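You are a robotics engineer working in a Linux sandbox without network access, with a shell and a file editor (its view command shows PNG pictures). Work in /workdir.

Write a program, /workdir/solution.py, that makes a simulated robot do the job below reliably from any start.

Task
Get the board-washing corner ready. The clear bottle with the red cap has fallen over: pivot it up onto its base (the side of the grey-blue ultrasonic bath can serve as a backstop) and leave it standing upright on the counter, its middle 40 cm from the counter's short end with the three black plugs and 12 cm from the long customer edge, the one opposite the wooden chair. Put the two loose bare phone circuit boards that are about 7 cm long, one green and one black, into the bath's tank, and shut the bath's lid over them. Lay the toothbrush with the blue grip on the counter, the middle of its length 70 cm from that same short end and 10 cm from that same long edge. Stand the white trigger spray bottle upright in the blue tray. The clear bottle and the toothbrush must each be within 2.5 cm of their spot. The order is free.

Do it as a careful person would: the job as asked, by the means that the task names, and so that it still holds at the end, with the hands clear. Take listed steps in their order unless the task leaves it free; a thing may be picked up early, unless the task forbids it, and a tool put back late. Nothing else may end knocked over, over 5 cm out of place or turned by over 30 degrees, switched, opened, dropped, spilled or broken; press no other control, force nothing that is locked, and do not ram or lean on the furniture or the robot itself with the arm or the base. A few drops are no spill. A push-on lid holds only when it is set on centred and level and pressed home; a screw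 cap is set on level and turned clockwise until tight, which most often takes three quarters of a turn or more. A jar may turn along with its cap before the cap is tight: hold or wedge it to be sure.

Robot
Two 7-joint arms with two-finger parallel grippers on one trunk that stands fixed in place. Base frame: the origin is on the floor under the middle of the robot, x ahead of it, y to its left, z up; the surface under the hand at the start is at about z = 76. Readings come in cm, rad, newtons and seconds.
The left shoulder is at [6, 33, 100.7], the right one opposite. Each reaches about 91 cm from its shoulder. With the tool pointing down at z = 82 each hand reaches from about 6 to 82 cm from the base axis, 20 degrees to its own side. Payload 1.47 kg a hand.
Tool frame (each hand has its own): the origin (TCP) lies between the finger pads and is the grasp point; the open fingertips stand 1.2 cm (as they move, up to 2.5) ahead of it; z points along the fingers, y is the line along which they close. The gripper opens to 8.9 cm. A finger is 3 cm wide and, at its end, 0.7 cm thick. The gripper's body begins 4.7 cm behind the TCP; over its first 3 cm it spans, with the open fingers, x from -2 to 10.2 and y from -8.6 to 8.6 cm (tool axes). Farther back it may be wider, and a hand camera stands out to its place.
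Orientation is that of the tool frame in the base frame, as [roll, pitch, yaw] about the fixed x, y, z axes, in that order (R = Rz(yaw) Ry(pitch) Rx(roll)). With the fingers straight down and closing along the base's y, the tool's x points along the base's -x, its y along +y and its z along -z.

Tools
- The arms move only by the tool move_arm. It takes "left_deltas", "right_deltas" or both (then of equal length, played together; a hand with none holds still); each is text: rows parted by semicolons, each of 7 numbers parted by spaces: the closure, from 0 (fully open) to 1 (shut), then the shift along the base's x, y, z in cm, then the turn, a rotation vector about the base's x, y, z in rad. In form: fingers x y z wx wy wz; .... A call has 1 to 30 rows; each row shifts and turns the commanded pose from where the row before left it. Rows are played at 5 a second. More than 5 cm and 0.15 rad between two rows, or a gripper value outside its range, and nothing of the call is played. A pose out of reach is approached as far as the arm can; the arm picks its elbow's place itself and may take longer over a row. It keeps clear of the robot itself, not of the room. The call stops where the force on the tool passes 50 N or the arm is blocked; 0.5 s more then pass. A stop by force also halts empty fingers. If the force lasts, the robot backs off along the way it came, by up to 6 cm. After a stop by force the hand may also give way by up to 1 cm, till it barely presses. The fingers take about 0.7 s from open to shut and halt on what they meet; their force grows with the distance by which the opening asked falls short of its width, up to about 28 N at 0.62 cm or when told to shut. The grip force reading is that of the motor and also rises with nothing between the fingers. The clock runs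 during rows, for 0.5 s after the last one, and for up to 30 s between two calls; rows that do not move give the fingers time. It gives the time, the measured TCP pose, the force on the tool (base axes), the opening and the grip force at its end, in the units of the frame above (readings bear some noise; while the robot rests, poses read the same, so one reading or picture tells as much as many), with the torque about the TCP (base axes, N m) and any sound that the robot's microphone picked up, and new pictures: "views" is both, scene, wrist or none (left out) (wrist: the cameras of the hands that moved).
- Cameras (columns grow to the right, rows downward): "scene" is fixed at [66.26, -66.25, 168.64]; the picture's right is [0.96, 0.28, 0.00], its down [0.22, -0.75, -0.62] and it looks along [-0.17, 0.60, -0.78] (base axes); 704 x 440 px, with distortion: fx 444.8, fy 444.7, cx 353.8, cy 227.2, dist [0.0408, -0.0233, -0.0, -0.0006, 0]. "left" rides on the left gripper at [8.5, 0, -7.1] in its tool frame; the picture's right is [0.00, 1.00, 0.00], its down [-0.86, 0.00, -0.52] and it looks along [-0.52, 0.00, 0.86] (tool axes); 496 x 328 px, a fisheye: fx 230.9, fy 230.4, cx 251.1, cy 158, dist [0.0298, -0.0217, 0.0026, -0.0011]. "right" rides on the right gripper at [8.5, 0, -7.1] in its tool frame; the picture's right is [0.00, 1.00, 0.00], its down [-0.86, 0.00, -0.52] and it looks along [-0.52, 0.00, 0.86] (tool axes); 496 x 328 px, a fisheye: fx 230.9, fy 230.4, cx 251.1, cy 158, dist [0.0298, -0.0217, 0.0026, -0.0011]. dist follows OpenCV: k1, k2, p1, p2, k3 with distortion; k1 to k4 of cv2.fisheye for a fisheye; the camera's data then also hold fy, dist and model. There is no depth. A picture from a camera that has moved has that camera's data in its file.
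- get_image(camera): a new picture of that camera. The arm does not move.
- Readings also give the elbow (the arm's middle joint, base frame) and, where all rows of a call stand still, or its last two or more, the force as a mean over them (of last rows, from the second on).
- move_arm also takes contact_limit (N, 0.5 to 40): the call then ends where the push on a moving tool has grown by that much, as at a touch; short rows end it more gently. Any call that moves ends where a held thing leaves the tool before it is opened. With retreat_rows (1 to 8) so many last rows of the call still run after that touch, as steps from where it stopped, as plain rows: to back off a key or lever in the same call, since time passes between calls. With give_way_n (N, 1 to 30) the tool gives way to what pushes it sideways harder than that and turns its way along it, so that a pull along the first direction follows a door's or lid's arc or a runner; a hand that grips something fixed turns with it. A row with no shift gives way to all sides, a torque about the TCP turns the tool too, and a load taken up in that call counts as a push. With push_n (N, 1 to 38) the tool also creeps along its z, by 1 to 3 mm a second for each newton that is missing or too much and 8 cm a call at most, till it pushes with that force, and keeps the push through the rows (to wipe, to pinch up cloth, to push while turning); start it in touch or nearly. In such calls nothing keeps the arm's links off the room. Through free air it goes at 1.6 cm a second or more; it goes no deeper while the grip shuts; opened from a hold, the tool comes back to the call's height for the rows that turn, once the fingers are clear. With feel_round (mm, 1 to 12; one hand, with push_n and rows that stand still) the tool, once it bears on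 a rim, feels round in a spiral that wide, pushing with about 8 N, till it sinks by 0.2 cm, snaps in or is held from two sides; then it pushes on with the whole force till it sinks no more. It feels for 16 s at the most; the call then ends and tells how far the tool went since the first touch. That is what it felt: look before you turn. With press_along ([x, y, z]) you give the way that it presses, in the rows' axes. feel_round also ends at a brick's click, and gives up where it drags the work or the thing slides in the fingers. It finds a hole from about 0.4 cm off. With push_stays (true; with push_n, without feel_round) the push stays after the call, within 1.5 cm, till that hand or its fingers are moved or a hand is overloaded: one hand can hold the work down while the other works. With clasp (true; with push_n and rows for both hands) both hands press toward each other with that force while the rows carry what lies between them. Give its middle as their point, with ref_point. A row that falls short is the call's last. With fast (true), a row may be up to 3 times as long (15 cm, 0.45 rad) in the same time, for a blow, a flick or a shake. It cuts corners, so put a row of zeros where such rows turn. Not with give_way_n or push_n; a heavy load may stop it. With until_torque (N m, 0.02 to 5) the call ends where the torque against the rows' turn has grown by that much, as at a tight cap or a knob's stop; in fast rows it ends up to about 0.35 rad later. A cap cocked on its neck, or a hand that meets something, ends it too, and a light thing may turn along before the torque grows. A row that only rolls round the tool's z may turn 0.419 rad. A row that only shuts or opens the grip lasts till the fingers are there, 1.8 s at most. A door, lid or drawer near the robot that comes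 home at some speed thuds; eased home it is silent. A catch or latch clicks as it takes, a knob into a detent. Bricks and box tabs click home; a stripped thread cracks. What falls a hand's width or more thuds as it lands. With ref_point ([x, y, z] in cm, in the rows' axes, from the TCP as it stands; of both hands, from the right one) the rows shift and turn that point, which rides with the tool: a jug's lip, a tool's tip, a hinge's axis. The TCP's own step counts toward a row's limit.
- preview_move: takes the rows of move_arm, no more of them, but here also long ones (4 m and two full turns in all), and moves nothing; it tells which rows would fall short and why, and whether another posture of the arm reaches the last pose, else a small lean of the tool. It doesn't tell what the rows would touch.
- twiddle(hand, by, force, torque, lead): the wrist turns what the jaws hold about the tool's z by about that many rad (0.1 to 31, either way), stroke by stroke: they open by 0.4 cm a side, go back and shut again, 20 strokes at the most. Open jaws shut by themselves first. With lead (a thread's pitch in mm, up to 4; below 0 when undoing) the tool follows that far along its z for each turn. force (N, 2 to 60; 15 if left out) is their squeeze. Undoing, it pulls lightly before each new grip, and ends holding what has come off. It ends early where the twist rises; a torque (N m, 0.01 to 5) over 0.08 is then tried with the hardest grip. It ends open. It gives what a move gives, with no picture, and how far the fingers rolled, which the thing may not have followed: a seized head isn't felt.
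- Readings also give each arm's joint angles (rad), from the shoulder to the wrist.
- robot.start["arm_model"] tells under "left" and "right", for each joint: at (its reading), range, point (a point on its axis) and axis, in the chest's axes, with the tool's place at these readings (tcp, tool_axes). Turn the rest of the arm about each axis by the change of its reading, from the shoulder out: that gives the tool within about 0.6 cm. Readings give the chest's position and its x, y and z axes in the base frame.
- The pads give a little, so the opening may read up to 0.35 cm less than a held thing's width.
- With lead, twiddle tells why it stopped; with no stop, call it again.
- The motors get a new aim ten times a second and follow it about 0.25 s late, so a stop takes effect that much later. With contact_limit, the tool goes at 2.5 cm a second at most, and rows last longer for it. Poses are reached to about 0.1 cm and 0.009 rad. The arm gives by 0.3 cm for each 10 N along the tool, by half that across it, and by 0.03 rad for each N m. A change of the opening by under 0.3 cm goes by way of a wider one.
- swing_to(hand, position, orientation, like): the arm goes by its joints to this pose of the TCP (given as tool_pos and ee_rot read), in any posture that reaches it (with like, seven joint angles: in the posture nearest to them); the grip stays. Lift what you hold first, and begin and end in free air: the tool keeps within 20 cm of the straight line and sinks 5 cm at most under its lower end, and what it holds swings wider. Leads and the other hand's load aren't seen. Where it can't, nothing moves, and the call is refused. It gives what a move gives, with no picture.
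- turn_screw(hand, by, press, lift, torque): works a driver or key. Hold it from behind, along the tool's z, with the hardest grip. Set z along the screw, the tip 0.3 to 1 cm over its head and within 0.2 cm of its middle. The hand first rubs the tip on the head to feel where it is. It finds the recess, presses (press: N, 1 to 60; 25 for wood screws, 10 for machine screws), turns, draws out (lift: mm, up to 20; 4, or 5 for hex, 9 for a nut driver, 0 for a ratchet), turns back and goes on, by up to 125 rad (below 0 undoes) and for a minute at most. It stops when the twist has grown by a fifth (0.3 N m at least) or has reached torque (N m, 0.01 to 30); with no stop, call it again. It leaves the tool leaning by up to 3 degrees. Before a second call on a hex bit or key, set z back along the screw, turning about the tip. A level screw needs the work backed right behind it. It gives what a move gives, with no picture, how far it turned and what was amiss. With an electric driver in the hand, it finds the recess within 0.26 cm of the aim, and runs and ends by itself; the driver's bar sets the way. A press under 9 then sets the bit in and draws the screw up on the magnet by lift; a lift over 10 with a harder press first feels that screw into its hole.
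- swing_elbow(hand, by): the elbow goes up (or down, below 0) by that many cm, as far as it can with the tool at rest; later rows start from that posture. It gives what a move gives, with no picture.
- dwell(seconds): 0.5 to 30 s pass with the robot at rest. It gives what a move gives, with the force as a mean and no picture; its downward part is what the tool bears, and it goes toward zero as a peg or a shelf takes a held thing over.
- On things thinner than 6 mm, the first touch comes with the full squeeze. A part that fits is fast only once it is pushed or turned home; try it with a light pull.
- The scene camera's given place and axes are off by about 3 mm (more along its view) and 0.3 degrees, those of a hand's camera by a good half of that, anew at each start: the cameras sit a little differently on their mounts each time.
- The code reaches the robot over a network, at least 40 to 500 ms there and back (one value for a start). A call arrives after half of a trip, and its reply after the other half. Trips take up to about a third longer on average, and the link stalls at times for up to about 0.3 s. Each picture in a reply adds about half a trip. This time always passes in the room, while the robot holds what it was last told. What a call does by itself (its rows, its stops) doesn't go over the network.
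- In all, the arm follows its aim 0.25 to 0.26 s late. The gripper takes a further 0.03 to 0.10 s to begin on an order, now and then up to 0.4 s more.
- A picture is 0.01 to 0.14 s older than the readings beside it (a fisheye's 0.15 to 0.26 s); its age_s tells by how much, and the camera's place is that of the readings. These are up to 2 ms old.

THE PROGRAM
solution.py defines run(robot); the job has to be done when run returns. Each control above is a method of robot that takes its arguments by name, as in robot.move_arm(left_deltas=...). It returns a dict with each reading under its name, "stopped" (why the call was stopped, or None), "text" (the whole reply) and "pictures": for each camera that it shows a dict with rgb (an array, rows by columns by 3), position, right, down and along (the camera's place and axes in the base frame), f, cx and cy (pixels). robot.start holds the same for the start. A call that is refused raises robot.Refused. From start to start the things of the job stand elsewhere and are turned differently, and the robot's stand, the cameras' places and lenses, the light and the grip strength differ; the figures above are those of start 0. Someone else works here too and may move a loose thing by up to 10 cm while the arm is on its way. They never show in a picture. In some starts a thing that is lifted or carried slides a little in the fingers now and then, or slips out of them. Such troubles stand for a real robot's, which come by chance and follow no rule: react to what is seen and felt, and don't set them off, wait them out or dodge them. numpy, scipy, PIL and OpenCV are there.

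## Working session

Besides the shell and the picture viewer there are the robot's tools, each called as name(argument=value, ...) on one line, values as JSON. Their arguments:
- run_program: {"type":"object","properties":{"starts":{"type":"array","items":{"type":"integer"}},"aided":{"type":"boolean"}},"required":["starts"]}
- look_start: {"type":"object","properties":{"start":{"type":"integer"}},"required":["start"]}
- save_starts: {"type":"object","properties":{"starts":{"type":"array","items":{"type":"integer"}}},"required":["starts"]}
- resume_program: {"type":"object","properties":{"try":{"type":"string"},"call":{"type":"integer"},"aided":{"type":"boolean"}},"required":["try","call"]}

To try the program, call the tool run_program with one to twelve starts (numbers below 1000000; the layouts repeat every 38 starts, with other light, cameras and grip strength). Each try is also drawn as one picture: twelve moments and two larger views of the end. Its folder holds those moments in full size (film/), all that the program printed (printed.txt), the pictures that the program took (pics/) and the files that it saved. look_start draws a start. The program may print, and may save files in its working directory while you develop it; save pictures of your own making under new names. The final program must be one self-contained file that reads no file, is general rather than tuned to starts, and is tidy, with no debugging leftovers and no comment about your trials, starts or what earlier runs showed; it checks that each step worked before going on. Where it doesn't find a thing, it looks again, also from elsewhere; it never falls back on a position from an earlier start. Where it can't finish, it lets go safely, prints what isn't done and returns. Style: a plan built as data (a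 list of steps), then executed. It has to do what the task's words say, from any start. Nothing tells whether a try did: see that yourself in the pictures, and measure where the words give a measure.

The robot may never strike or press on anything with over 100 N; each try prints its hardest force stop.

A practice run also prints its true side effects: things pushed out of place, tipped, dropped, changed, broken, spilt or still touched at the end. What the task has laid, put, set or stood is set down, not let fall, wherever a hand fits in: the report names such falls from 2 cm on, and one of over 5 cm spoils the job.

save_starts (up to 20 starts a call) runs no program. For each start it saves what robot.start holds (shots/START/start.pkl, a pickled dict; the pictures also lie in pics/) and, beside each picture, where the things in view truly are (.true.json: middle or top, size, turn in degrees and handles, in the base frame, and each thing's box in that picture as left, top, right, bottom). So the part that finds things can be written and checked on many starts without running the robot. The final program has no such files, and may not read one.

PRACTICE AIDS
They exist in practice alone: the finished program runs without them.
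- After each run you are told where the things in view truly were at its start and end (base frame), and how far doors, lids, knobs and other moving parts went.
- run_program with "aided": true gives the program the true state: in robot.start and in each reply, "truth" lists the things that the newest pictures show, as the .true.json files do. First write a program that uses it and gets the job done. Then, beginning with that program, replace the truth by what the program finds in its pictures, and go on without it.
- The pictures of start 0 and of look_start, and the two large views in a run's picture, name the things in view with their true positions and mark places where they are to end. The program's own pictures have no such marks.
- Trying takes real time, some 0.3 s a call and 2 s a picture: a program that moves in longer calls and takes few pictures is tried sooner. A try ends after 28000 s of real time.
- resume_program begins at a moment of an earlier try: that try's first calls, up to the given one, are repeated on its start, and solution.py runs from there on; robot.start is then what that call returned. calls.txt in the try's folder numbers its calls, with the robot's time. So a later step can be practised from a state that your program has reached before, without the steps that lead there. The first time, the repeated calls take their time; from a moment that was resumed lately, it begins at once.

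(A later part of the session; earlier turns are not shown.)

```bash
cd /workdir; ls dev src; wc -l src/*; cat src/30_planning.py
```

```text
dev:
__pycache__
backs.py
base.py
behind.py
brief.sh
brushfeas.py
build.py
c431.py
cordfeas.py
data.py
dbg.py
dumps.py
endgrasp.py
feas.py
flat.py
flatb.py
flip.py
gate.py
hook.py
kin.py
lst.py
mask.py
mont.py
ov.py
prog.py
rep.sh
rimgap.py
rival.py
slips.py
solution_017.py
solution_046.py
src_038
src_041
src_046
stand.py
sub.py
tab.py
tank.py
tankfeas.py
tr.py
tray165.py
two.sh
veval.py
vshow.py
why.py
world.py

src:
10_geometry.py
20_shapes.py
30_planning.py
35_options.py
40_rig.py
50_vision.py
70_job.py
80_plan.py
  115 src/10_geometry.py
  163 src/20_shapes.py
  250 src/30_planning.py
  355 src/35_options.py
  119 src/40_rig.py
  402 src/50_vision.py
  443 src/70_job.py
   57 src/80_plan.py
 1904 total
# ------------------------------------------------------------------------------------ planning

SAFE_HEIGHT = TOP + 38.0                    # the TCP clears everything on the counter here
LEAST_GAP = 0.15


class Arm:
    """Kinematics of one arm, for many postures at once."""

    def __init__(self, model, chest):
        self.zero = np.array(model["at"])
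        self.low, self.high = np.array(model["range"]).T
        self.points = chest.at(model["point"])
        self.axes = unit(np.array(model["axis"]) @ chest.R.T)
        self.tool = chest.times(Pose(np.array(model["tcp"]), np.array(model["tool_axes"]).T))
        self.cross = np.array([np.cross(np.eye(3), axis) for axis in self.axes])
        self.shoulder, elbow, wrist = self.points[[0, 3, 4]]
        self.span = np.linalg.norm(elbow - self.shoulder) + np.linalg.norm(wrist - elbow)
        self.wrist = self.tool.local(wrist)

    def forward(self, joints):
        """TCP, tool axes, and a point and the axis of each joint."""
        angle = (joints - self.zero)[..., None, None]
        turns = np.eye(3) + np.sin(angle) * self.cross + (1 - np.cos(angle)) * (self.cross @ self.cross)
        R, shift = np.tile(np.eye(3), (len(joints), 1, 1)), 0.0
        points, axes = np.empty((2, len(joints), 7, 3))
        for j in range(7):
            points[:, j], axes[:, j] = R @ self.points[j] + shift, R @ self.axes[j]
            R = R @ turns[:, j]
            shift = points[:, j] - R @ self.points[j]
        return R @ self.tool.p + shift, R @ self.tool.R, points, axes

    def solve(self, joints, point, tool_axes, rounds):
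        """Least joint motion toward a pose, as the arm itself makes it; also tells which arrived."""
        for _ in range(rounds):
            tcp, R, points, axes = self.forward(joints)
            spin = Rotation.from_matrix(tool_axes @ R.transpose(0, 2, 1)).as_rotvec()
            error = np.hstack([(point - tcp) / 30, spin])
            J = np.concatenate([np.cross(axes, tcp[:, None] - points) / 30, axes], 2)
            step = (J @ np.linalg.solve(J.transpose(0, 2, 1) @ J + 3e-4 * np.eye(6), error[..., None]))[..., 0]
            joints = joints + step / np.maximum(1, np.abs(step).max(1, keepdims=True) / 0.4)
        return joints, np.linalg.norm(error, axis=1) < 0.005

    def reaches(self, pose):
        x, y, z = pose.local(self.shoulder)
        return np.hypot(np.hypot(x, y) - np.hypot(*self.wrist[:2]), z - self.wrist[2]) < self.span - 0.3

    def raised(self, pose, by):
        """The pose so much higher, with the fingertips leaning outward as far as the reach needs."""
        axis = unit(np.cross(pose.p - self.shoulder, UP))
        poses = [Pose(pose.p + by * UP, turn(axis, degrees) @ pose.R) for degrees in range(0, 40, 2)]
        return next(filter(self.reaches, poses), poses[0])

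    def postures(self, pose):
        """Elbow-up postures that reach the pose."""
        facing = np.radians(heading(pose.p - self.shoulder)) * self.axes[0, 2]
        seeds = np.array([[facing + swivel, 0.2, -swivel, 1.6, 0, 1.3, roll]
                          for swivel in (-0.9, 0, 0.9) for roll in (-2.1, 0, 2.1)])
        joints, arrived = self.solve(seeds, pose.p, pose.R, 20)
        return (joints[arrived] + np.pi) % (2 * np.pi) - np.pi

    def comfort(self, joints, solids, without, cramped):
        """Above zero where a posture is usable, and higher the more room it leaves."""
        margin, most_folded, least_bent = (0.1, 2.92, -1.0) if cramped else (0.2, 2.68, 0.35)
        to_limit = np.minimum(joints - self.low, self.high - joints).min(1) - margin
        elbow = np.minimum(joints[:, 3] - 0.62, most_folded - joints[:, 3]) * 4
        wrist = np.minimum(joints[:, 5] - least_bent, 2.75 - joints[:, 5]) * 2
        points = self.forward(joints)[2]
        forearm = np.linspace(points[:, 3], points[:, 4], 8)[1:]
        room = (solids.gaps(forearm, without).min(0) - 7) / 5
        elbow_up = (points[:, 3, 2] - self.shoulder[2] + 2) / 25
        return np.min([to_limit, elbow, wrist, room, elbow_up], axis=0)

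    def above(self, pose):
        """A pose at the safe height near this one, from which the arm can swing."""
        out = (pose.p - self.shoulder) * [1, 1, 0]
        place = self.shoulder + unit(out) * np.clip(np.linalg.norm(out), 30, 52)
        lean = np.cross(pose.R[:, 2], -UP)
        upright = Rotation.from_rotvec(lean * max(0, 1 - 0.3 / (np.linalg.norm(lean) + 1e-9))).as_matrix()
        return Pose(np.array([place[0], place[1], SAFE_HEIGHT]), upright @ pose.R)


@dataclass
class Leg:
    """A stretch of motion in straight lines through poses."""
    poses: list
    opening: float
    touches: tuple = ()                     # things that the fingers and the load may touch
    carries: str = ""                       # the thing in the hand
    load: np.ndarray = None                 # its spheres in the tool frame
    room: float = 1.5                       # clearance wished for
    grip: tuple = None                      # how the fingers shut at its end
    held: Pose = None                       # the thing's pose in the tool frame after that
    onward: Callable = None                 # the ways to go on from a pose with the thing held

    def clearance(self, start, solids):
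        points, axes = between([start, *self.poses], 1.5, 0.1)
        front = finger_spheres(self.opening)
        if self.load is not None:
            front = np.vstack([front, self.load])
        return min(solids.clearance(front, points, axes, (self.carries, "counter", *self.touches)),
                   solids.clearance(palm_spheres(self.opening), points, axes, (self.carries,)))


@dataclass
class Option:
    """One way to do a stage of a step; `then` yields the ways to do the next stage."""
    cost: float
    legs: dict
    then: Callable = None

    @property
    def poses(self):
        return [pose for leg in self.legs.values() for pose in leg.poses]


@dataclass
class Route:
    """Track of postures through some legs; each row of the arrays is one way to begin."""
    joints: np.ndarray
    comfort: np.ndarray
    first: np.ndarray                       # the posture to swing to, or NaN to go on from here
    legs: dict = field(default_factory=dict)
    hand: str = ""

    def extended(self, arm, poses, rate):
        joints, comfort, trail = self.joints, self.comfort, []
        if not len(joints):
            return self
        for point, axes in zip(*between(poses, 4.0, 0.2)):
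            after, arrived = arm.solve(joints, point, axes, 4)
            comfort = np.where(arrived & (np.abs(after - joints).max(1) < 0.7), comfort, -1)
            joints = after
            trail.append(after)
            if comfort.max() < 0:
                break
        comfort = np.minimum(comfort, rate(np.vstack(trail)).reshape(len(trail), -1).min(0))
        usable = comfort > 0
        return Route(joints[usable], comfort[usable], self.first[usable], self.legs, self.hand)

    @property
    def poses(self):
        return [pose for leg in self.legs.values() for pose in leg.poses]

    @property
    def swing(self):
        """The posture to swing to first, or None if the arm can go on from where it is."""
        direct = np.isnan(self.first[:, 0])
        twisted = np.abs(np.nan_to_num(self.first[:, 2]))
        best = np.argmax(np.minimum(self.comfort, 0.6) + 0.45 * direct - 0.1 * twisted)
        return None if direct[best] else self.first[best]


class Planner:
    """Searches options, cheapest first, for one that an arm can follow clear of everything."""

    def __init__(self, arms, poses, joints, solids, approve=lambda route: True):
        self.arms, self.poses, self.joints, self.solids, self.approve = arms, poses, joints, solids, approve
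        self.effort = 0                     # tracks that may still be tried
        self.cramped = False                # whether postures near the joints' ends will do

    def fresh(self, options, avoid=()):
        """A route for either hand, which may begin with a swing; `avoid` holds hands with first poses."""
        entries = [(self.strain(hand, option.poses[0]), hand, option) for option in options for hand in HANDS
                   if not any(hand == other and option.poses[0].near(pose, 2.5, 10) for other, pose in avoid)]
        return self.search(lambda: self.cheapest(entries, self.lead_in))

    def onward(self, options, hand):
        """A route that goes straight on from where the hand is."""
        options = list(options)
        return self.search(lambda: self.follow_up(options, self.here(hand), self.poses[hand]))

    def search(self, plan):
        for cramped in (False, True):
            self.cramped, self.effort = cramped, 600
            if route := plan():
                return route
        return None

    def track(self, route, poses, carried=()):
        """The route led on through the poses; a turn of nearly half a circle is out, as it might go either way."""
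        arm = self.arms[route.hand]
        if not all(a.near(b, np.inf, 172) for a, b in zip(poses, poses[1:])):
            return Route(route.joints[:0], route.comfort[:0], route.first[:0])
        return route.extended(arm, poses, lambda joints: arm.comfort(joints, self.solids, carried, self.cramped))

    def follow_up(self, options, route, end):
        return self.cheapest([(0, route.hand, option) for option in options], lambda *_: route, end)

    def here(self, hand):
        return Route(self.joints[hand][None], np.ones(1), np.full((1, 7), np.nan), hand=hand)

    def strain(self, hand, start):
        """Favours the nearer arm, and a way that begins where the hand already is."""
        return 0.1 * abs(apart(start.p, self.arms[hand].shoulder) - 45) - 1.5 * start.near(self.poses[hand], 12, 25)

    def lead_in(self, hand, option):
        """The ways to reach the option's first pose: straight from here, or from a swing above it."""
        arm, leg = self.arms[hand], option.legs["look"]
        start, high = leg.poses[0], arm.above(leg.poses[0])
        postures = arm.postures(high)
        swung = Route(postures, np.ones(len(postures)), postures, hand=hand)
        ways = [(self.here(hand), self.poses[hand]), (swung, high)]
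        needed = min(2.5, leg.clearance(start, self.solids) - 0.5)
        routes = [self.track(route, [origin, start]) for route, origin in ways
                  if leg.clearance(origin, self.solids) > needed]
        if routes:
            return Route(*(np.concatenate([getattr(route, name) for route in routes])
                           for name in ("joints", "comfort", "first")), hand=hand)
        return None

    def penalty(self, option, start):
        """The cost of passing close to things, or None if the option would touch one."""
        total = 0.0
        for leg in option.legs.values():
            gap = leg.clearance(start, self.solids)
            if gap < LEAST_GAP:
                return None
            total += 6 * max(0, leg.room - gap)
            start = leg.poses[-1]
        return total

    def cheapest(self, entries, begin, end=None):
        queue = [(extra + option.cost, i, False, hand, option) for i, (extra, hand, option) in enumerate(entries)]
        heapq.heapify(queue)
        while queue and self.effort > 0:
            cost, i, weighed, hand, option = heapq.heappop(queue)
            arm, poses = self.arms[hand], option.poses
            start = poses[0] if end is None else end
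            if not weighed:
                penalty = self.penalty(option, start) if all(map(arm.reaches, poses)) else None
                if penalty is not None:
                    heapq.heappush(queue, (cost + penalty, i, True, hand, option))
                continue
            self.effort -= 1
            route = begin(hand, option)
            carried = tuple(leg.carries for leg in option.legs.values())
            route = route and self.track(route, [start, *poses], carried)
            if not route or not len(route.joints):
                continue
            route.legs = {**route.legs, **option.legs}
            if option.then:
                route = self.follow_up(option.then(), route, poses[-1])
            elif not self.approve(route):
                route, self.effort = None, self.effort - 60
            if route:
                return route
        return None
```

```bash
cd /workdir; cat src/20_shapes.py src/10_geometry.py
```

```text
# -------------------------------------------------------------------------------------- shapes
# A shape is a list of rounded boxes (middle, half sizes of the core, radius) in a thing's frame.
# The counter's frame starts at the corner of the customer edge and the end with the plugs; its x
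# leads away from the customer edge and its y off the end, so the counter lies at y < 0.

BOTTLE_SPOT = (12.0, -40.0, 0.0)
BRUSH_SPOT = (10.0, -70.0, 0.0)
BOARDS = ("green board", "black board")

CAP_HEIGHT = 19.05                          # of the cap's middle over the bottle's base
BOTTLE_RADIUS = 3.25
HEEL = 0.8                                  # rounding of the edge of the bottle's base
BOARD_LENGTH = 7.2
TANK_FLOOR = 5.3
HINGE = np.array([-5.2, 0.0, 10.1])         # the lid's, in the bath's frame
LID_OPEN = 100.0
LID_SKIN = 0.3                              # the lid's outer face over its hinge
TRAY_FLOOR, TRAY_RIM = 0.35, 1.6
SHOULDERS = np.array([[6, 33, 100.7], [6, -33, 100.7]])
COLLAR_HEIGHT, HEAD_HEIGHT = 23.2, 25.9     # where the sprayer can be held


def block(low, high):
    low, high = np.array(low, float), np.array(high, float)
    return (low + high) / 2, (high - low) / 2, 0.0


def rod(low, high, radius):
    return *block(low, high)[:2], radius


def ball(middle, radius):
    return rod(middle, middle, radius)


def rim(x, y, thickness, height):
    """Four walls round the origin."""
    return [block((-x, -y, 0), (thickness - x, y, height)), block((x - thickness, -y, 0), (x, y, height)),
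            block((-x, -y, 0), (x, thickness - y, height)), block((-x, y - thickness, 0), (x, y, height))]


SHAPES = {
    "counter": [block((0, -160, -30), (80, 0, 0))],
    "clutter": [block((28.6, -160, 0), (80, -46, 2.5))],            # small things lying about
    "cord": [block((31.5, -21, 0), (33.1, -9, 0.6))],               # the bath's, where it lies flat
    "fixtures": [block((26.4, -5.1, 0), (60, 0, 16.3)),             # socket board
                 block((24.9, -4.7, 0), (26.4, -0.8, 0.6)),         # its foot
                 block((27.6, -6.2, 5), (59, -5, 15)),              # sockets
                 block((29, -9, 7), (55, -5, 14)),                  # plugs
                 block((31.2, -9, 0), (32.6, -5, 7)),               # the cord's ends
                 block((32.5, -24, 0), (34, -21, 2)),
                 block((48.5, -39, 0), (60, -15, 9.5)),             # warmer
                 block((42, -104, 0), (66, -86, 9)),                # soldering stand
                 block((26, -160, 0), (60, -136, 14)),              # meter and its stand
                 block((-60, -165, 0), (80, -160, 120))],           # wall
    "bath": [*rim(5.2, 7.8, 1.5, 9.8), block((-5.2, -7.8, 0), (5.2, 7.8, 3)), block((-5.2, -13.6, 0), (5.2, -7.8, 7.4))],
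    "lid": [block((0, -7.8, -0.2), (10.4, 7.8, 0.3)), block((8.3, -2.9, 0), (9.3, 2.9, 2.6))],
    "bottle": [rod((-1, -1, 2.3), (1, 1, 9.5), 2.2), ball((0, 0, 12.8), 2.9),
               rod((0, 0, 15.5), (0, 0, 18.8), 1.9)],
    "board": [block((-3.6, -2.2, 0), (3.6, 2.2, 0.3))],
    "brush": [rod((-8.8, 0, 0.8), (8.8, 0, 0.8), 0.8)],
    "tray": [*rim(8, 5, 0.5, TRAY_RIM), block((-8, -5, 0), (8, 5, TRAY_FLOOR))],
    "sprayer": [rod((-2.8, -0.6, 2.3), (2.8, 0.6, 11), 2.3), rod((-1, 0, 15), (1, 0, 15), 2.4),
                rod((0, 0, 17), (0, 0, 22), 1.6), rod((-5, -0.4, 23.6), (3, 0.4, 26), 1.0),
                rod((-4.2, 0, 20.2), (-4.2, 0, 23), 0.7)],
    "robot": [block((-15, -48, 66), (17, 48, 75)), rod((-12, 0, 75), (-12, 0, 200), 4),
              *(rod(shoulder - 25 * UP, shoulder, 6.5) for shoulder in SHOULDERS)],
}
SHAPES.update(dict.fromkeys(BOARDS, SHAPES["board"]))

WIDEST = 8.9
PAD_RADIUS = 0.38
LENS = np.array([8.5, 0, -7.1])             # the hand's camera in the tool frame
CLEAR_RAY = np.array([-0.39, 0, 0.92])      # a line of sight that passes the fingers
PALM = [rod((-1.1, -4.2, -9.3), (2.0, 4.2, -5.7), 1.0), rod((-1.1, -2.2, -13.5), (1.3, 2.2, -11.5), 2.6),
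        rod((0, 0, -23), (0, 0, -17), 4.4), rod((-5.35, -1.7, -11.65), (-5.35, 1.7, -8.65), 0.35),
        ball((9.3, 0, -8.3), 1.9), ball((7, 0, -10.2), 0.9), ball((5.3, 0, -11.4), 0.9)]


def spheres(shape, pose=None):
    """Rows of x, y, z, radius that fill the shape."""
    rows = []
    for middle, half, radius in shape:
        ticks = [np.linspace(-h, h, int(np.ceil(h / 1.25)) + 1) for h in half]
        rows += [(*(middle + offset), radius) for offset in product(*ticks)]
    rows = np.array(rows)
    if pose is not None:
        rows[:, :3] = pose.at(rows[:, :3])
    return rows


def fingertip(opening):
    """How far the fingertips stand ahead of the TCP."""
    return np.interp(opening, [0, 1.8, 3.6, 4.9, 6.2, 7.6, 8.9], [2.45, 2.5, 2.44, 2.3, 2.08, 1.71, 1.24])


def mirrored(rows):
    return np.vstack([rows, rows * [1, -1, 1, 1]])


@cache
def finger_spheres(opening):
    y, z = opening / 2, fingertip(opening)
    return mirrored(spheres([rod((-1.17, y + PAD_RADIUS, z - 3.7), (1.17, y + PAD_RADIUS, z - PAD_RADIUS), PAD_RADIUS),
                             rod((-0.6, y + 0.85, z - 3.4), (0.6, y + 0.85, z - 1.4), 0.42)]))


@cache
def palm_spheres(opening):
    y, z = opening / 2, fingertip(opening)
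    links = [rod((-0.7, y + 0.7, z - 4.7), (0.7, y + 0.7, z - 4.7), 0.8),
             rod((-0.5, y + 2.0, z - 6.2), (0.5, y + 2.0, z - 6.2), 0.85),
             ball((0, y + 3.3, z - 8.0), 0.95), ball((0, y / 2 + 4.2, z / 2 - 8.5), 0.9)]
    return np.vstack([mirrored(spheres(links)), spheres(PALM)])


def underside(rows, axes):
    """Height of the lowest point of spheres in the tool frame, over the TCP."""
    return np.min(rows[:, :3] @ axes[2] - rows[:, 3])


def resting(point, axes, opening):
    """The tool pose whose fingertips stand astride the point, their lowest corner at its height."""
    corner = np.array([-1.17 * np.tanh(15 * axes[2, 0]), 0, fingertip(opening) - PAD_RADIUS])
    place = point - axes @ corner
    place[2] = point[2] - underside(finger_spheres(opening), axes)
    return Pose(place, axes)


def lid_pose(bath, degrees):
    return bath.times(Pose(HINGE, turn(Y, -degrees)))


class Solids:
    """The shapes of things at their poses, ready for distance queries."""

    def __init__(self, poses):
        boxes = [(name, pose, *box) for name, pose in poses.items() for box in SHAPES[name]]
        self.names = np.array([box[0] for box in boxes])
        self.axes = np.array([pose.R for _, pose, *_ in boxes])
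        self.middles = np.array([pose.at(middle) for _, pose, middle, *_ in boxes])
        self.halves = np.array([box[3] for box in boxes])
        self.radii = np.array([box[4] for box in boxes])

    def gaps(self, points, without=(), within=12.0):
        """Distance from each point to the nearest solid, at most `within`."""
        flat = points.reshape(-1, 3)
        extents = np.einsum("mij,mj->mi", np.abs(self.axes), self.halves) + self.radii[:, None] + within
        close = ((self.middles + extents > flat.min(0)) & (self.middles - extents < flat.max(0))).all(1)
        least = np.full(len(flat), within)
        for i in np.flatnonzero(close & ~np.isin(self.names, without)):
            x, y, z = np.abs(self.axes[i].T @ (flat - self.middles[i]).T) - self.halves[i][:, None]
            outside = np.sqrt(np.maximum(x, 0) ** 2 + np.maximum(y, 0) ** 2 + np.maximum(z, 0) ** 2)
            inside = np.minimum(np.maximum(np.maximum(x, y), z), 0)
            least = np.minimum(least, outside + inside - self.radii[i])
        return least.reshape(points.shape[:-1])

    def clearance(self, rows, points, axes, without):
        """Least distance of spheres in the tool frame as the tool runs through the poses."""
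        middles = points[:, None] + rows[:, :3] @ axes.transpose(0, 2, 1)
        return np.min(self.gaps(middles, without, within=8.0) - rows[:, 3])


"""Get the board-washing corner ready.

PLAN, at the end of the file, lists the steps. Each step finds its thing in the pictures, searches
for a way that the arm can follow clear of everything else, looks again from close by, acts, and
checks the result. Lengths are in cm and angles in degrees unless a name says otherwise.
"""
import heapq
from collections import defaultdict
from contextlib import suppress
from dataclasses import dataclass, field
from functools import cache, partial
from itertools import product
from operator import attrgetter, itemgetter
from typing import Callable, NamedTuple

import cv2
import numpy as np
from scipy.spatial.transform import Rotation

# ------------------------------------------------------------------------------------ geometry

X, Y, UP = np.eye(3)
TOP = 76.0                                  # height of the counter
HANDS = ("left", "right")


class Trouble(Exception):
    """A step can't go on as planned."""


def unit(vector):
    return vector / np.linalg.norm(vector, axis=-1, keepdims=True)


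def turn(axis, degrees):
    return Rotation.from_rotvec(np.radians(degrees) * np.asarray(axis, float)).as_matrix()


def heading(vector):
    return np.degrees(np.arctan2(vector[1], vector[0]))


def wrapped(degrees):
    return (degrees + 180) % 360 - 180


def apart(a, b):
    """Level distance between points."""
    return np.linalg.norm((np.asarray(a) - b)[..., :2], axis=-1)


class Pose(NamedTuple):
    p: np.ndarray
    R: np.ndarray

    @property
    def yaw(self):
        return heading(self.R[:, 0])

    def at(self, local):
        return self.p + np.asarray(local, float) @ self.R.T

    def local(self, points):
        return (np.asarray(points, float) - self.p) @ self.R

    def times(self, other):
        return Pose(self.at(other.p), self.R @ other.R)

    def inverse(self):
        return Pose(-self.p @ self.R, self.R.T)

    def shifted(self, shift):
        return Pose(self.p + shift, self.R)

    def raised(self, by):
        return self.shifted(by * UP)

    def backed(self, by):
        return self.shifted(-by * self.R[:, 2])

    def offset(self, other):
        """Shift and rotation vector (rad) that lead from this pose to the other."""
        return other.p - self.p, Rotation.from_matrix(other.R @ self.R.T).as_rotvec()

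    def toward(self, other, part):
        shift, spin = self.offset(other)
        return Pose(self.p + part * shift, Rotation.from_rotvec(part * spin).as_matrix() @ self.R)

    def near(self, other, cm, degrees):
        shift, spin = self.offset(other)
        return np.linalg.norm(shift) < cm and np.linalg.norm(spin) < np.radians(degrees)


def level(point, yaw=0.0):
    """The pose of a thing that rests on the counter under the point."""
    return Pose(np.array([point[0], point[1], TOP]), turn(UP, yaw))


def downward(yaw, pitch=0.0, roll=0.0):
    """Tool axes with the camera side toward yaw; pitch leans the fingertips toward that side."""
    return turn(UP, yaw) @ turn(X, roll) @ turn(Y, -pitch) @ np.diag([1.0, -1.0, -1.0])


def between(poses, step, step_rad):
    """Positions and axes along the straight lines through the poses, without the first."""
    points, axes = [], []
    for a, b in zip(poses, poses[1:]):
        shift, spin = a.offset(b)
        count = int(max(np.linalg.norm(shift) / step, np.linalg.norm(spin) / step_rad)) + 1
        part = np.arange(1, count + 1)[:, None] / count
        points.append(a.p + part * shift)
        axes.append(Rotation.from_rotvec(part * spin).as_matrix() @ a.R)
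    return np.concatenate(points), np.concatenate(axes)
```

```bash
cd /workdir; cat src/35_options.py src/40_rig.py
```

```text
# ------------------------------------------------------------------------- ways to do each step


class Grip(NamedTuple):
    opening: float                          # while the fingers come and go
    width: float                            # of the thing between them
    footing: float = 0.0                    # the fingertips first feel for the counter, or what lies this high on it,
    press: float = 0.0                      # and stay pressed to it by this much
    weight: float = 0.0                     # N, of a thing that is heavy enough to be felt
    slack: float = 0.55                     # by which the width may differ
    sink: float = 0.0                       # of the hand as it opens, so that no ledge stays hooked on a pad
    guard: float = 0.0                      # N, the push that ends a carry close to the counter


BRUSH_GRIP = Grip(3.2, 1.15, 1.2, -0.1)
END_GRIP = Grip(8.55, BOARD_LENGTH, 0.55, 0.12)
SIDE_GRIP = Grip(6.0, 4.4, 0.55, 0.08, guard=3.0)
CAP_GRIP = Grip(6.4, 3.45, weight=2.6, guard=1.8)
HEAD_GRIP = Grip(6.4, 2.85, weight=8.2, slack=0.8, sink=0.6, guard=5.7)
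LID_OPENING = 8.45
LOOK_BACK = 9.0
SKIM = 0.9                                  # bottles are carried this high over the counter
LEANS = (0, 15, -15, 30, -30)
CROSSING = 12.4                             # boards are carried this high, just enough to get into the tank
LANE = ((-21, 9, 0), (-17, 16, 45), (-8, 16, 45), (-2.6, 10.5, 45))     # their x, y and turn in the bath's frame


def leaning(yaws, pitches=LEANS, rolls=(0,)):
    """Tool axes to choose from, each with its cost."""
    return [(0.03 * abs(pitch) + 0.15 * abs(roll), downward(yaw, pitch, roll))
            for yaw, pitch, roll in product(yaws, pitches, rolls)]


def both_ways(yaw):
    return yaw, yaw + 180


def views_of(point, yaws, pitches):
    """High poses from which a hand's camera has the point in clear view; the first ones are preferred."""
    for (i, yaw), (j, pitch) in product(enumerate(yaws), enumerate(pitches)):
        axes = downward(yaw, pitch)
        ray, lens = axes @ CLEAR_RAY, axes @ LENS
        place = point - lens + ray * (SAFE_HEIGHT + lens[2] - point[2]) / ray[2]
        yield Option(0.2 * i + 0.7 * j, {"look": Leg([Pose(place, axes)], WIDEST)})


def top_views(point, counter):
    return views_of(point, counter.yaw + np.array([0, 30, -30, 70, -70]), (23, 35, 10, 48))


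def side_views(sprayer):
    return views_of(sprayer.at((0, 0, 20)), sprayer.yaw + np.array([90, -90, 55, -55, 125, -125]), (55, -9))


def tank_views(bath):
    for pitch in (0, 14, 24):
        yield Option(0.05 * pitch, {"look": Leg([Pose(bath.at((0, 0, 27)), downward(bath.yaw, pitch))], WIDEST)})


def ways_up(arm, pose, opening):
    for back, rise in ((0, 0), (0, 5), (5, 0), (0, 12), (5, 8), (0, 20)):
        poses = [arm.raised(pose.backed(back), rise), arm.above(pose)]
        yield Option(0.01 * (back + rise), {"rise": Leg(poses, opening, room=3.0)})


def way_back(name, grip, held, trail, solids):
    """The trail from its end back to where the held thing could be set down, and the pose for that."""
    way, first = [trail[-1], *map(Pose, *between(trail[::-1], 2.0, 0.1))], trail[0]
    for i, pose in enumerate(way):
        down = pose.raised(first.p[2] - pose.p[2])
        if np.allclose(pose.R[2], first.R[2], atol=0.05) and holding(name, grip, held)([down]).clearance(pose, solids) > 0.8:
            return way[:i + 1], down
    return way, first


def picks(name, thing, grip, grasps, then):
    """Take hold of a thing; `then(held, grasp)` yields what follows, given its pose in the tool frame."""
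    for cost, grasp in grasps:
        held = grasp.inverse().times(thing)
        follow = partial(then, held)
        for extra, look in ((0, grasp.backed(LOOK_BACK)), (0.5, grasp.raised(LOOK_BACK))):
            legs = {"look": Leg([look], grip.opening),
                    "reach": Leg([grasp], grip.opening, (name, "clutter"), room=0.8, grip=grip, held=held, onward=follow)}
            yield Option(cost + extra, legs, partial(follow, grasp))


def holding(name, grip, held):
    return partial(Leg, opening=grip.width, carries=name, load=spheres(SHAPES[name], held))


def puts(name, grip, ways, held, start, touches=(), room=1.5):
    """Carry a held thing through the poses of one of the ways, each with its cost, and set it down at the last."""
    laden = holding(name, grip, held)
    for cost, way in ways:
        lifted = start.raised(max(0, way[0].p[2] - start.times(held).p[2]))
        *carry, end = (pose.times(held.inverse()) for pose in way)
        turning = sum(np.linalg.norm(a.offset(b)[1]) for a, b in zip([start, *carry], carry))
        yield Option(cost + 0.4 * turning, {
            "lift": laden([lifted], touches=(*BOARDS, "tray", "clutter", "cord"), room=0.3),
            "carry": laden(carry, room=min(room, 1.0)),
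            "lower": laden([end], touches=touches, room=room),
            "leave": Leg([end.raised(6)], grip.opening, touches, carries=name, room=0)})


def straight(goals, height):
    """The direct ways to the goals, at that height over the counter."""
    return [(cost, [goal.raised(height), goal]) for cost, goal in goals]


def detours(counter, thing, goal):
    """Ways to begin a low carry, each with its cost: straight on, or by a lane along the counter."""
    corners = [counter.at((x, counter.local(end)[1], 0)) for x in (6, 13, 20) for end in (thing.p, goal)]
    return [(0, []), *((1, [level(corner, thing.yaw).raised(SKIM)]) for corner in corners)]


def free_places(things, name):
    """Places on the customer side, with their distances to the nearest other thing."""
    places = things["counter"].at([(x, y, 0) for x in range(6, 23, 4) for y in range(-60, -5, 4)])
    return places, Solids(things).gaps(places + UP, ("counter", name), within=20.0)


def over_tray(things, points):
    """How many of the points lie over the tray."""
    return np.all(np.abs(things["tray"].local(points)[:, :2]) < (7.9, 4.9), axis=1).sum() if "tray" in things else 0


def brush_options(things):
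    """Hold the brush at one of several places; after a slip it may lie in the tray or across its rim."""
    brush, counter = level(things["brush"].p, things["brush"].yaw), things["counter"]
    goals = [(np.hypot(*shift) * 2, level(counter.at(np.add(BRUSH_SPOT, (*shift, 0))), brush.yaw + spin))
             for spin in (0, 20, -20, 45, -45, 70, -70, 90, -90)
             for shift in ((0, 0), (-1.2, 0), (1.2, 0), (0, 1.2), (0, -1.2))]
    for rank, u in enumerate((-2.3, 1.2, -5.4, 4.3, -8.4, 7.5)):
        ends_in = over_tray(things, brush.at([(u - 2, 0, 0), (u + 2, 0, 0)]))
        raised = brush.raised((0, TRAY_RIM + 0.3, TRAY_FLOOR + 0.3)[ends_in])
        grasps = [(cost + rank, resting(raised.at((u, 0, 0)), axes, BRUSH_GRIP.opening))
                  for cost, axes in leaning(both_ways(brush.yaw), (*LEANS, 42, -42), (0, 8, -8))]
        yield from picks("brush", raised, BRUSH_GRIP, grasps, partial(puts, "brush", BRUSH_GRIP, straight(goals, 4.0)))


def face_up(board):
    """The turn that tells which face of a board lies up."""
    return Pose(np.zeros(3), turn(X, 180 * (board.R[2, 2] < 0)))


def tank_puts(things, name, held, start):
    """Carry a board just over the height of the rim, round the edge of the open lid and down into the tank.

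    The hand keeps its flat side toward that edge, and leans as far as the reach needs.
    """
    bath, laden = things["bath"], holding(name, END_GRIP, held)
    lifted = start.raised(max(0, TOP + CROSSING - start.times(held).p[2]))

    def tool(point, yaw, lean):
        board = Pose(np.array(point, float), turn(Y, -lean) @ turn(UP, yaw))
        return bath.times(board).times(face_up(things[name])).times(held.inverse())

    yaw = max((90, -90), key=lambda yaw: tool((0, 0, 0), yaw, 0).R[:, 0] @ bath.R[:, 0])
    lanes = [LANE[first:] for first in range(len(LANE) + 1)]
    for lane, x, (tilt, lean) in product(lanes, (0.2, 0.6, 1.0), ((0, 0), (0, 14), (3, 17), (5, 19), (7, 21))):
        end, over, high = (tool((x, 0, z), yaw, degrees) for z, degrees in
                           ((TANK_FLOOR + 0.04 * tilt, tilt), (CROSSING, tilt + (lean - tilt) / 4), (24, lean)))
        way = [*(tool((u, v, CROSSING), yaw + spin, tilt) for u, v, spin in lane), over]
        turning = sum(np.linalg.norm(a.offset(b)[1]) for a, b in zip([start, *way], way))
        yield Option(0.05 * lean + 0.5 * x + 0.4 * turning + 0.3 * len(lane), {
            "lift": laden([lifted], touches=(*BOARDS, "cord"), room=0.3),
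            "carry": laden(way, room=1.0),
            "lower": laden([end], touches=BOARDS, room=0.8),
            "leave": Leg([over, high], END_GRIP.opening, BOARDS, room=0)})


def end_grasp(board, axes):
    return resting(level(board.p).p + 0.6 * unit(axes[:, 0] * [1, 1, 0]), axes, END_GRIP.opening)


def tank_options(things, name):
    """Hold a board by its ends, the one grip that fits into the tank."""
    board = things[name]
    grasps = [(4 * cost, end_grasp(board, axes)) for cost, axes in leaning(both_ways(board.yaw + 90), (0, -7))]
    return picks(name, board, END_GRIP, grasps, partial(tank_puts, things, name))


def roomy_places(things, name):
    """Places, with their costs, where a board could be held by its ends; the nearest and freest first."""
    solids, found = Solids(things), []
    for place, gap in zip(*free_places(things, name)):
        grasp = end_grasp(level(place), downward(things["bath"].yaw))
        room = min(gap - 4, Leg([grasp], END_GRIP.opening, carries=name).clearance(grasp.raised(23), solids))
        cramped = 2 * max(0, 3.5 - room) + max(0, 38 - apart(SHOULDERS, place).min())
        if room > 1:
            found.append((0.05 * apart(place, things[name].p) + cramped, place))
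    return sorted(found, key=itemgetter(0))


def shift_options(things, name):
    """Hold a board in any way and lay it where there is room to hold it by its ends.

    From the far side of the cord it is carried well over that, as a drooping end could hook under it.
    """
    board = things[name]
    height = 1.2 if things["counter"].local(board.p)[0] < 27 else 5.0
    goals = [(cost, level(place, things["bath"].yaw + spin).times(face_up(board)))
             for cost, place in roomy_places(things, name)[:4] for spin in (90, -90, 60, -60, 120, -120)]
    for grip, across, points in ((SIDE_GRIP, 0, ((-0.8, 0, 0), (-2.4, 0, 0), (0.6, 0, 0))),
                                 (END_GRIP._replace(guard=SIDE_GRIP.guard), 90, ((0, -0.7, 0),))):
        grasps = [(2 * cost + 0.5 * rank, resting(level(board.at(point)).p, axes, grip.opening))
                  for cost, axes in leaning(both_ways(board.yaw + across), (*LEANS, 42, -42))
                  for rank, point in enumerate(points)]
        yield from picks(name, board, grip, grasps, partial(puts, name, grip, straight(goals, height)))


def drags(name, thing, places, presses, touches):
    """Slide a thing that can't be held to one of the places, with the shut fingers pressed on top of it."""
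    def slides(start):
        laden = holding(name, Grip(0, 0), start.inverse().times(thing))
        for cost, place in places:
            end = start.shifted(place - level(thing.p).p)
            yield Option(cost, {
                "free": laden([start.toward(end, 0.25)], touches=(*touches, "bath", "bottle", "fixtures"), room=0),
                "drag": laden([end], touches=touches, room=0.5),
                "leave": Leg([end.backed(LOOK_BACK)], 0, touches, room=0)})

    for cost, start in presses:
        yield Option(cost, {"look": Leg([start.backed(LOOK_BACK)], SIDE_GRIP.opening),
                            "reach": Leg([start], 0, (name, *set(touches) - {"tray"}), room=0.8)}, partial(slides, start))


def board_drags(things, name):
    """The board may slide off the cord, but the fingers must not cross it: they would pull the bath along."""
    board = things[name]
    others = [things[other].p for other in BOARDS if other != name and other in things]
    spots = ((-0.3, -0.3), (-2.2, -0.3), (1.6, -0.3), (-2.8, 1.5), (-2.8, -1.5), (2.8, -1.5), (1.1, 1.5))
    points = [(0.3 * abs(u) + abs(v), level(board.at((u, v, 0))).p + 0.35 * UP) for u, v in spots]
    presses = [(cost + extra + sum(max(0, 5 - apart(point, other)) for other in others), resting(point, axes, 0))
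               for extra, point in points for cost, axes in leaning(range(0, 360, 30), (0, 20, -20, 35, -35, 48, -48))]
    return drags(name, board.raised(0.8), roomy_places(things, name)[:12], presses, BOARDS)


def brush_drags(things):
    """Slide the brush lengthwise along the counter, so that one of its ends comes to lie free."""
    brush, solids = level(things["brush"].p, things["brush"].yaw), Solids(things)
    if over_tray(things, brush.at([(u, 0, 0) for u in range(-9, 10)])):
        return []
    places = [(-solids.gaps(brush.at([(2 * u, 0, 1)]), ("brush", "counter", "clutter"))[0], brush.at((u, 0, 0)))
              for u in (-5, 5)]
    presses = [(cost + 0.3 * abs(u + 3.5), resting(brush.at((u, 0, 1.45)), axes, 0))
               for u in (-3.5, -6, -1) for cost, axes in leaning(both_ways(brush.yaw))]
    return drags("brush", brush, places, presses, ("brush", "tray", "clutter"))


def on_heel(foot, yaw, degrees):
    """The bottle, its cap toward yaw, rolled up so far on the edge of its base."""
    heel = level(foot, yaw).at((-HEEL * np.radians(degrees), 0, HEEL))
    axes = turn(UP, yaw) @ turn(Y, 90 - degrees)
    return Pose(heel - axes @ (BOTTLE_RADIUS - HEEL, 0, HEEL), axes)


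def pivots(things, held, grasp):
    """Pivot the bottle on the edge of its base, which slides clear of the open lid meanwhile.

    The bottle may also turn about that edge on its way up, to keep the wrist within reach.
    """
    bottle, laden = things["bottle"], holding("bottle", CAP_GRIP, held)
    yaw = heading(bottle.R[:, 2])
    foot = level(bottle.at((0, 0, HEEL)), yaw)
    for back, aside, spin in product((0, 4, 8, 11), (0, 4, -4), (0, 45, -45, 75, -75, 100, -100)):
        arc = [on_heel(foot.at(np.array([back, aside, 0]) * min(1, degrees / 65) ** 0.7),
                       yaw + spin * (degrees / 92) ** 2, degrees) for degrees in np.linspace(0, 92, 22)[1:]]
        if min(things["counter"].local(arc[-1].p)[:2] * (1, -1)) < 6:
            continue
        on_board = sum(apart(arc[-1].p, things[name].p) < 5.5 for name in BOARDS if name in things)
        poses = [pose.times(held.inverse()) for pose in arc]
        yield Option(0.1 * back + 0.2 * abs(aside) + 0.01 * abs(spin) + on_board, {
            "raise": laden(poses[:3], touches=("bath", "tray", *BOARDS), room=0.5),
            "pivot": laden(poses[3:], touches=BOARDS),
            "leave": Leg([poses[-1].raised(7)], CAP_GRIP.opening, carries="bottle")})


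def pivot_options(things):
    bottle = things["bottle"]
    cap, yaw = bottle.at((0, 0, CAP_HEIGHT)), heading(-bottle.R[:, 2])
    tools = [(0.03 * abs(slope - 66), axes) for slope in (44, 55, 66, 77, 88)
             for axes in (downward(yaw, 90 - slope), downward(yaw + 180, slope - 90))]
    grasps = [(cost, Pose(cap, axes).backed(0.5)) for cost, axes in tools]
    return picks("bottle", bottle, CAP_GRIP, grasps, partial(pivots, things))


def bottle_options(things, places):
    """Move the standing bottle, just clear of the counter, to one of the places, each with its cost."""
    bottle, counter = things["bottle"], things["counter"]
    goals = [(cost, level(place, bottle.yaw + spin)) for cost, place in places for spin in (0, 30, -30)]
    ways = [(cost + extra, [*lead, *way])
            for cost, way in straight(goals, SKIM) for extra, lead in detours(counter, bottle, way[-1].p)]
    grasps = [(cost, Pose(bottle.at((0, 0, CAP_HEIGHT + 0.6)), axes))
              for cost, axes in leaning(range(0, 360, 30), (0, 20, -20))]
    return picks("bottle", bottle, CAP_GRIP, grasps, partial(puts, "bottle", CAP_GRIP, ways, room=0.5))


def spot_options(things):
    shifts = ((0, 0, 0), (-1.2, 0, 0), (1.2, 0, 0), (0, 1.2, 0), (0, -1.2, 0))
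    return bottle_options(things, [(2 * np.linalg.norm(shift), things["counter"].at(np.add(BOTTLE_SPOT, shift)))
                                   for shift in shifts])


def aside_options(things, boards):
    """Stand the bottle where it leaves room round the boards."""
    spot = things["counter"].at(BOTTLE_SPOT)
    places = [(0.1 * apart(place, spot) + sum(max(0, 17 - apart(place, things[name].p)) for name in boards), place)
              for place, gap in zip(*free_places(things, "bottle")) if gap > 5]
    return bottle_options(things, sorted(places, key=lambda entry: entry[0])[:8]) if places else []


def lid_options(things):
    """Push the lid along its arc with the fingertips, one on each side of its handle."""
    bath = things["bath"]
    for pitch, (yaw, side) in product((30, 22, 40, 50), ((bath.yaw, 1), (bath.yaw + 180, -1))):
        axes = downward(yaw, side * pitch)
        lids = [lid_pose(bath, degrees) for degrees in np.linspace(LID_OPEN, 0, 21)]
        arc = [lid.times(resting(np.array([7.5, 0, LID_SKIN]), lid.R.T @ axes, LID_OPENING)) for lid in lids]
        before = arc[0].shifted(2.5 * lids[0].R[:, 2])
        yield Option(0.04 * abs(pitch - 30) + (side < 0), {
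            "look": Leg([before.backed(LOOK_BACK)], LID_OPENING),
            "reach": Leg([before], LID_OPENING, room=0.5),
            "push": Leg(arc, LID_OPENING, ("bath",), carries="lid"),
            "leave": Leg([arc[-1].backed(LOOK_BACK)], LID_OPENING, ("bath",), carries="lid")})


def tray_puts(things, held, start):
    """Carry the sprayer low up to the tray, and lift it over the rim with its broad side ahead.

    That way it could only tip on the rim toward a finger. It is turned lengthwise over the tray.
    """
    tray, sprayer, height = things["tray"], start.times(held), TRAY_RIM + 0.7
    gates = [(3, (0, 11.5, 0), 0), (11, (14.5, 0, 0), 0),
             *((3 + 0.3 * abs(v), (13.5, v, 0), spin) for v in (0, 3, -3, 5.5, -5.5) for spin in (90, -90))]
    ways = []
    for yaw in both_ways(tray.yaw):
        last = [level(tray.p, yaw).raised(height), level(tray.p, yaw).raised(TRAY_FLOOR)]
        ways.append((0.7 * apart(sprayer.p, tray.p), last))
        for cost, point, spin in gates:
            gate = level(tray.at(point * np.sign(tray.local(sprayer.p))), yaw + spin)
            over = [gate.raised(SKIM), gate.raised(height), level(tray.p, gate.yaw).raised(height)]
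            ways += [(cost + extra, [*lead, *over, *last]) for extra, lead in detours(things["counter"], sprayer, gate.p)]
    return puts("sprayer", HEAD_GRIP, ways, held, start, ("tray", "clutter"), room=0.8)


def sprayer_options(things):
    """Hold it from above, best down at the collar and with the camera on the side of the nozzle."""
    sprayer = things["sprayer"]
    grasps = [(cost + extra + 1.5 * (axes[:, 0] @ sprayer.R[:, 0] > 0), Pose(sprayer.at((0, 0, height)), axes))
              for extra, height, pitches in ((0, COLLAR_HEIGHT, (0,)), (4, HEAD_HEIGHT, LEANS))
              for cost, axes in leaning(both_ways(sprayer.yaw), pitches)]
    return picks("sprayer", sprayer, HEAD_GRIP, grasps, partial(tray_puts, things))


# ----------------------------------------------------------------------------------- the robot


class Rig:
    """The robot, commanded by poses."""

    def __init__(self, robot):
        self.robot, self.readings = robot, dict(robot.start)
        chest = Pose(np.array(robot.start["chest position"]), np.array(robot.start["chest axes"]).T)
        self.arms = {hand: Arm(robot.start["arm_model"][hand], chest) for hand in HANDS}
        self.opening = dict.fromkeys(HANDS, WIDEST)
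        self.knocked = False                # whether an arm has run hard into something

    def call(self, control, **arguments):
        try:
            reply = getattr(self.robot, control)(**arguments)
        except self.robot.Refused as refusal:
            raise Trouble(f"{control} was refused: {refusal}") from refusal
        self.knocked |= "passed its limit" in (reply.get("stopped") or "")
        return reply

    def read(self, hand, name):
        return np.array(self.readings[f"{hand}_{name}"], float)

    def pose(self, hand):
        return Pose(self.read(hand, "tool_pos"), Rotation.from_euler("xyz", self.read(hand, "ee_rot")).as_matrix())

    def holds(self, hand, grip):
        return abs(self.read(hand, "grip_width") - grip.width) < grip.slack

    def load(self, hand):
        """The weight that the hand bears at rest."""
        return -self.play(hand, np.zeros((3, 6)))[f"{hand}_mean force"][2]

    def rows(self, hand, steps, openings):
        rows = np.column_stack([np.clip(1 - np.array(openings) / WIDEST, 0, 1), steps])
        return {f"{hand}_deltas": "; ".join(" ".join(f"{value:.4f}" for value in row) for row in rows)}

    def play(self, hand, steps, openings=None, **options):
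        """Plays rows of shift and turn, with the opening kept or given for each row."""
        openings = openings or [self.opening[hand]] * len(steps)
        self.opening[hand] = openings[-1]
        reply = self.call("move_arm", **self.rows(hand, steps, openings), **options)
        self.readings.update(reply)
        return reply

    def can_follow(self, route):
        poses = [self.pose(route.hand), *route.poses]
        steps = [np.concatenate(a.offset(b)) for a, b in zip(poses, poses[1:])]
        reply = self.call("preview_move", **self.rows(route.hand, steps, [self.opening[route.hand]] * len(steps)))
        return "would fall short" not in reply["text"]

    def move(self, hand, poses, pace=3.0, limit=None):
        """Follows straight lines through the poses; with a force limit, tells whether a touch ended it."""
        start = self.pose(hand)
        points, axes = between([start, *poses], pace, min(0.12, 0.07 * pace))
        before = np.concatenate([[start.R], axes[:-1]])
        spins = Rotation.from_matrix(axes @ before.transpose(0, 2, 1)).as_rotvec()
        steps = np.vstack([np.hstack([np.diff(points, axis=0, prepend=[start.p]), spins]), np.zeros(6)])
        guard = {"contact_limit": limit} if limit else {}
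        for first in range(0, len(steps), 30):
            stopped = self.play(hand, steps[first:first + 30], **guard)["stopped"]
            if stopped and limit and "as was asked" in stopped:
                return True
            if stopped:
                raise Trouble(f"the {hand} arm {stopped}")
        if not self.pose(hand).near(poses[-1], 1.2, 5):
            raise Trouble(f"the {hand} arm fell short of its pose")
        return False

    def swing(self, hand, pose, posture):
        angles = Rotation.from_matrix(pose.R).as_euler("xyz")
        reply = self.call("swing_to", hand=hand, position=pose.p.tolist(), orientation=angles.tolist(),
                          like=posture.tolist())
        self.readings.update(reply)
        if reply["stopped"]:
            raise Trouble(f"the {hand} arm {reply['stopped']}")

    def open(self, hand, opening):
        if abs(opening - self.opening[hand]) > 0.05:
            self.play(hand, np.zeros((2, 6)), [opening] * 2)

    def squeeze(self, hand, grip):
        """Shuts the fingers on a thing; the hand draws back as much as the fingertips advance."""
        openings = np.linspace(self.opening[hand], grip.width, 4)
        steps = np.zeros((6, 6))
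        if grip.footing:
            steps[:3, :3] = -np.diff(fingertip(openings))[:, None] * self.pose(hand).R[:, 2] + grip.press / 3 * -UP
        self.play(hand, steps, [*openings[1:], *[max(0.0, grip.width - 1.2)] * 3])

    def release(self, hand, grip):
        """Opens the fingers in three stages, while the hand sinks as far as the grip asks."""
        steps = np.zeros((7, 6))
        steps[0:6:2, 2] = -grip.sink / 3
        stages = np.linspace(grip.width, grip.opening, 4)[1:]
        self.play(hand, steps, [self.opening[hand], *np.repeat(stages, 2)])

    def body(self):
        """Spheres that fill both arms and hands."""
        rows = []
        for hand, arm in self.arms.items():
            joints = arm.forward(self.read(hand, "joint angles")[None])[2][0]
            links = np.vstack([np.linspace(a, b, 10) for a, b in zip(joints[[0, 3, 4]], joints[[3, 4, 6]])])
            opening = round(float(self.read(hand, "grip_width")), 1)
            palm_edge = np.linspace((2.05, -4.2, -5.7, 1), (2.05, 4.2, -5.7, 1), 15)
            gripper = np.vstack([finger_spheres(opening), palm_spheres(opening), palm_edge])
            gripper[:, :3] = self.pose(hand).at(gripper[:, :3])
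            rows += [np.column_stack([links, np.full(len(links), 7.0)]), gripper]
        return np.vstack(rows)

    def views(self):
        return [View(picture, self.body()) for picture in self.readings["pictures"].values()]

    def look(self, hand):
        """Lets the hand come to rest and takes pictures from it and from the scene camera."""
        self.play(hand, np.zeros((2, 6)), views="both")
        return self.views()
```

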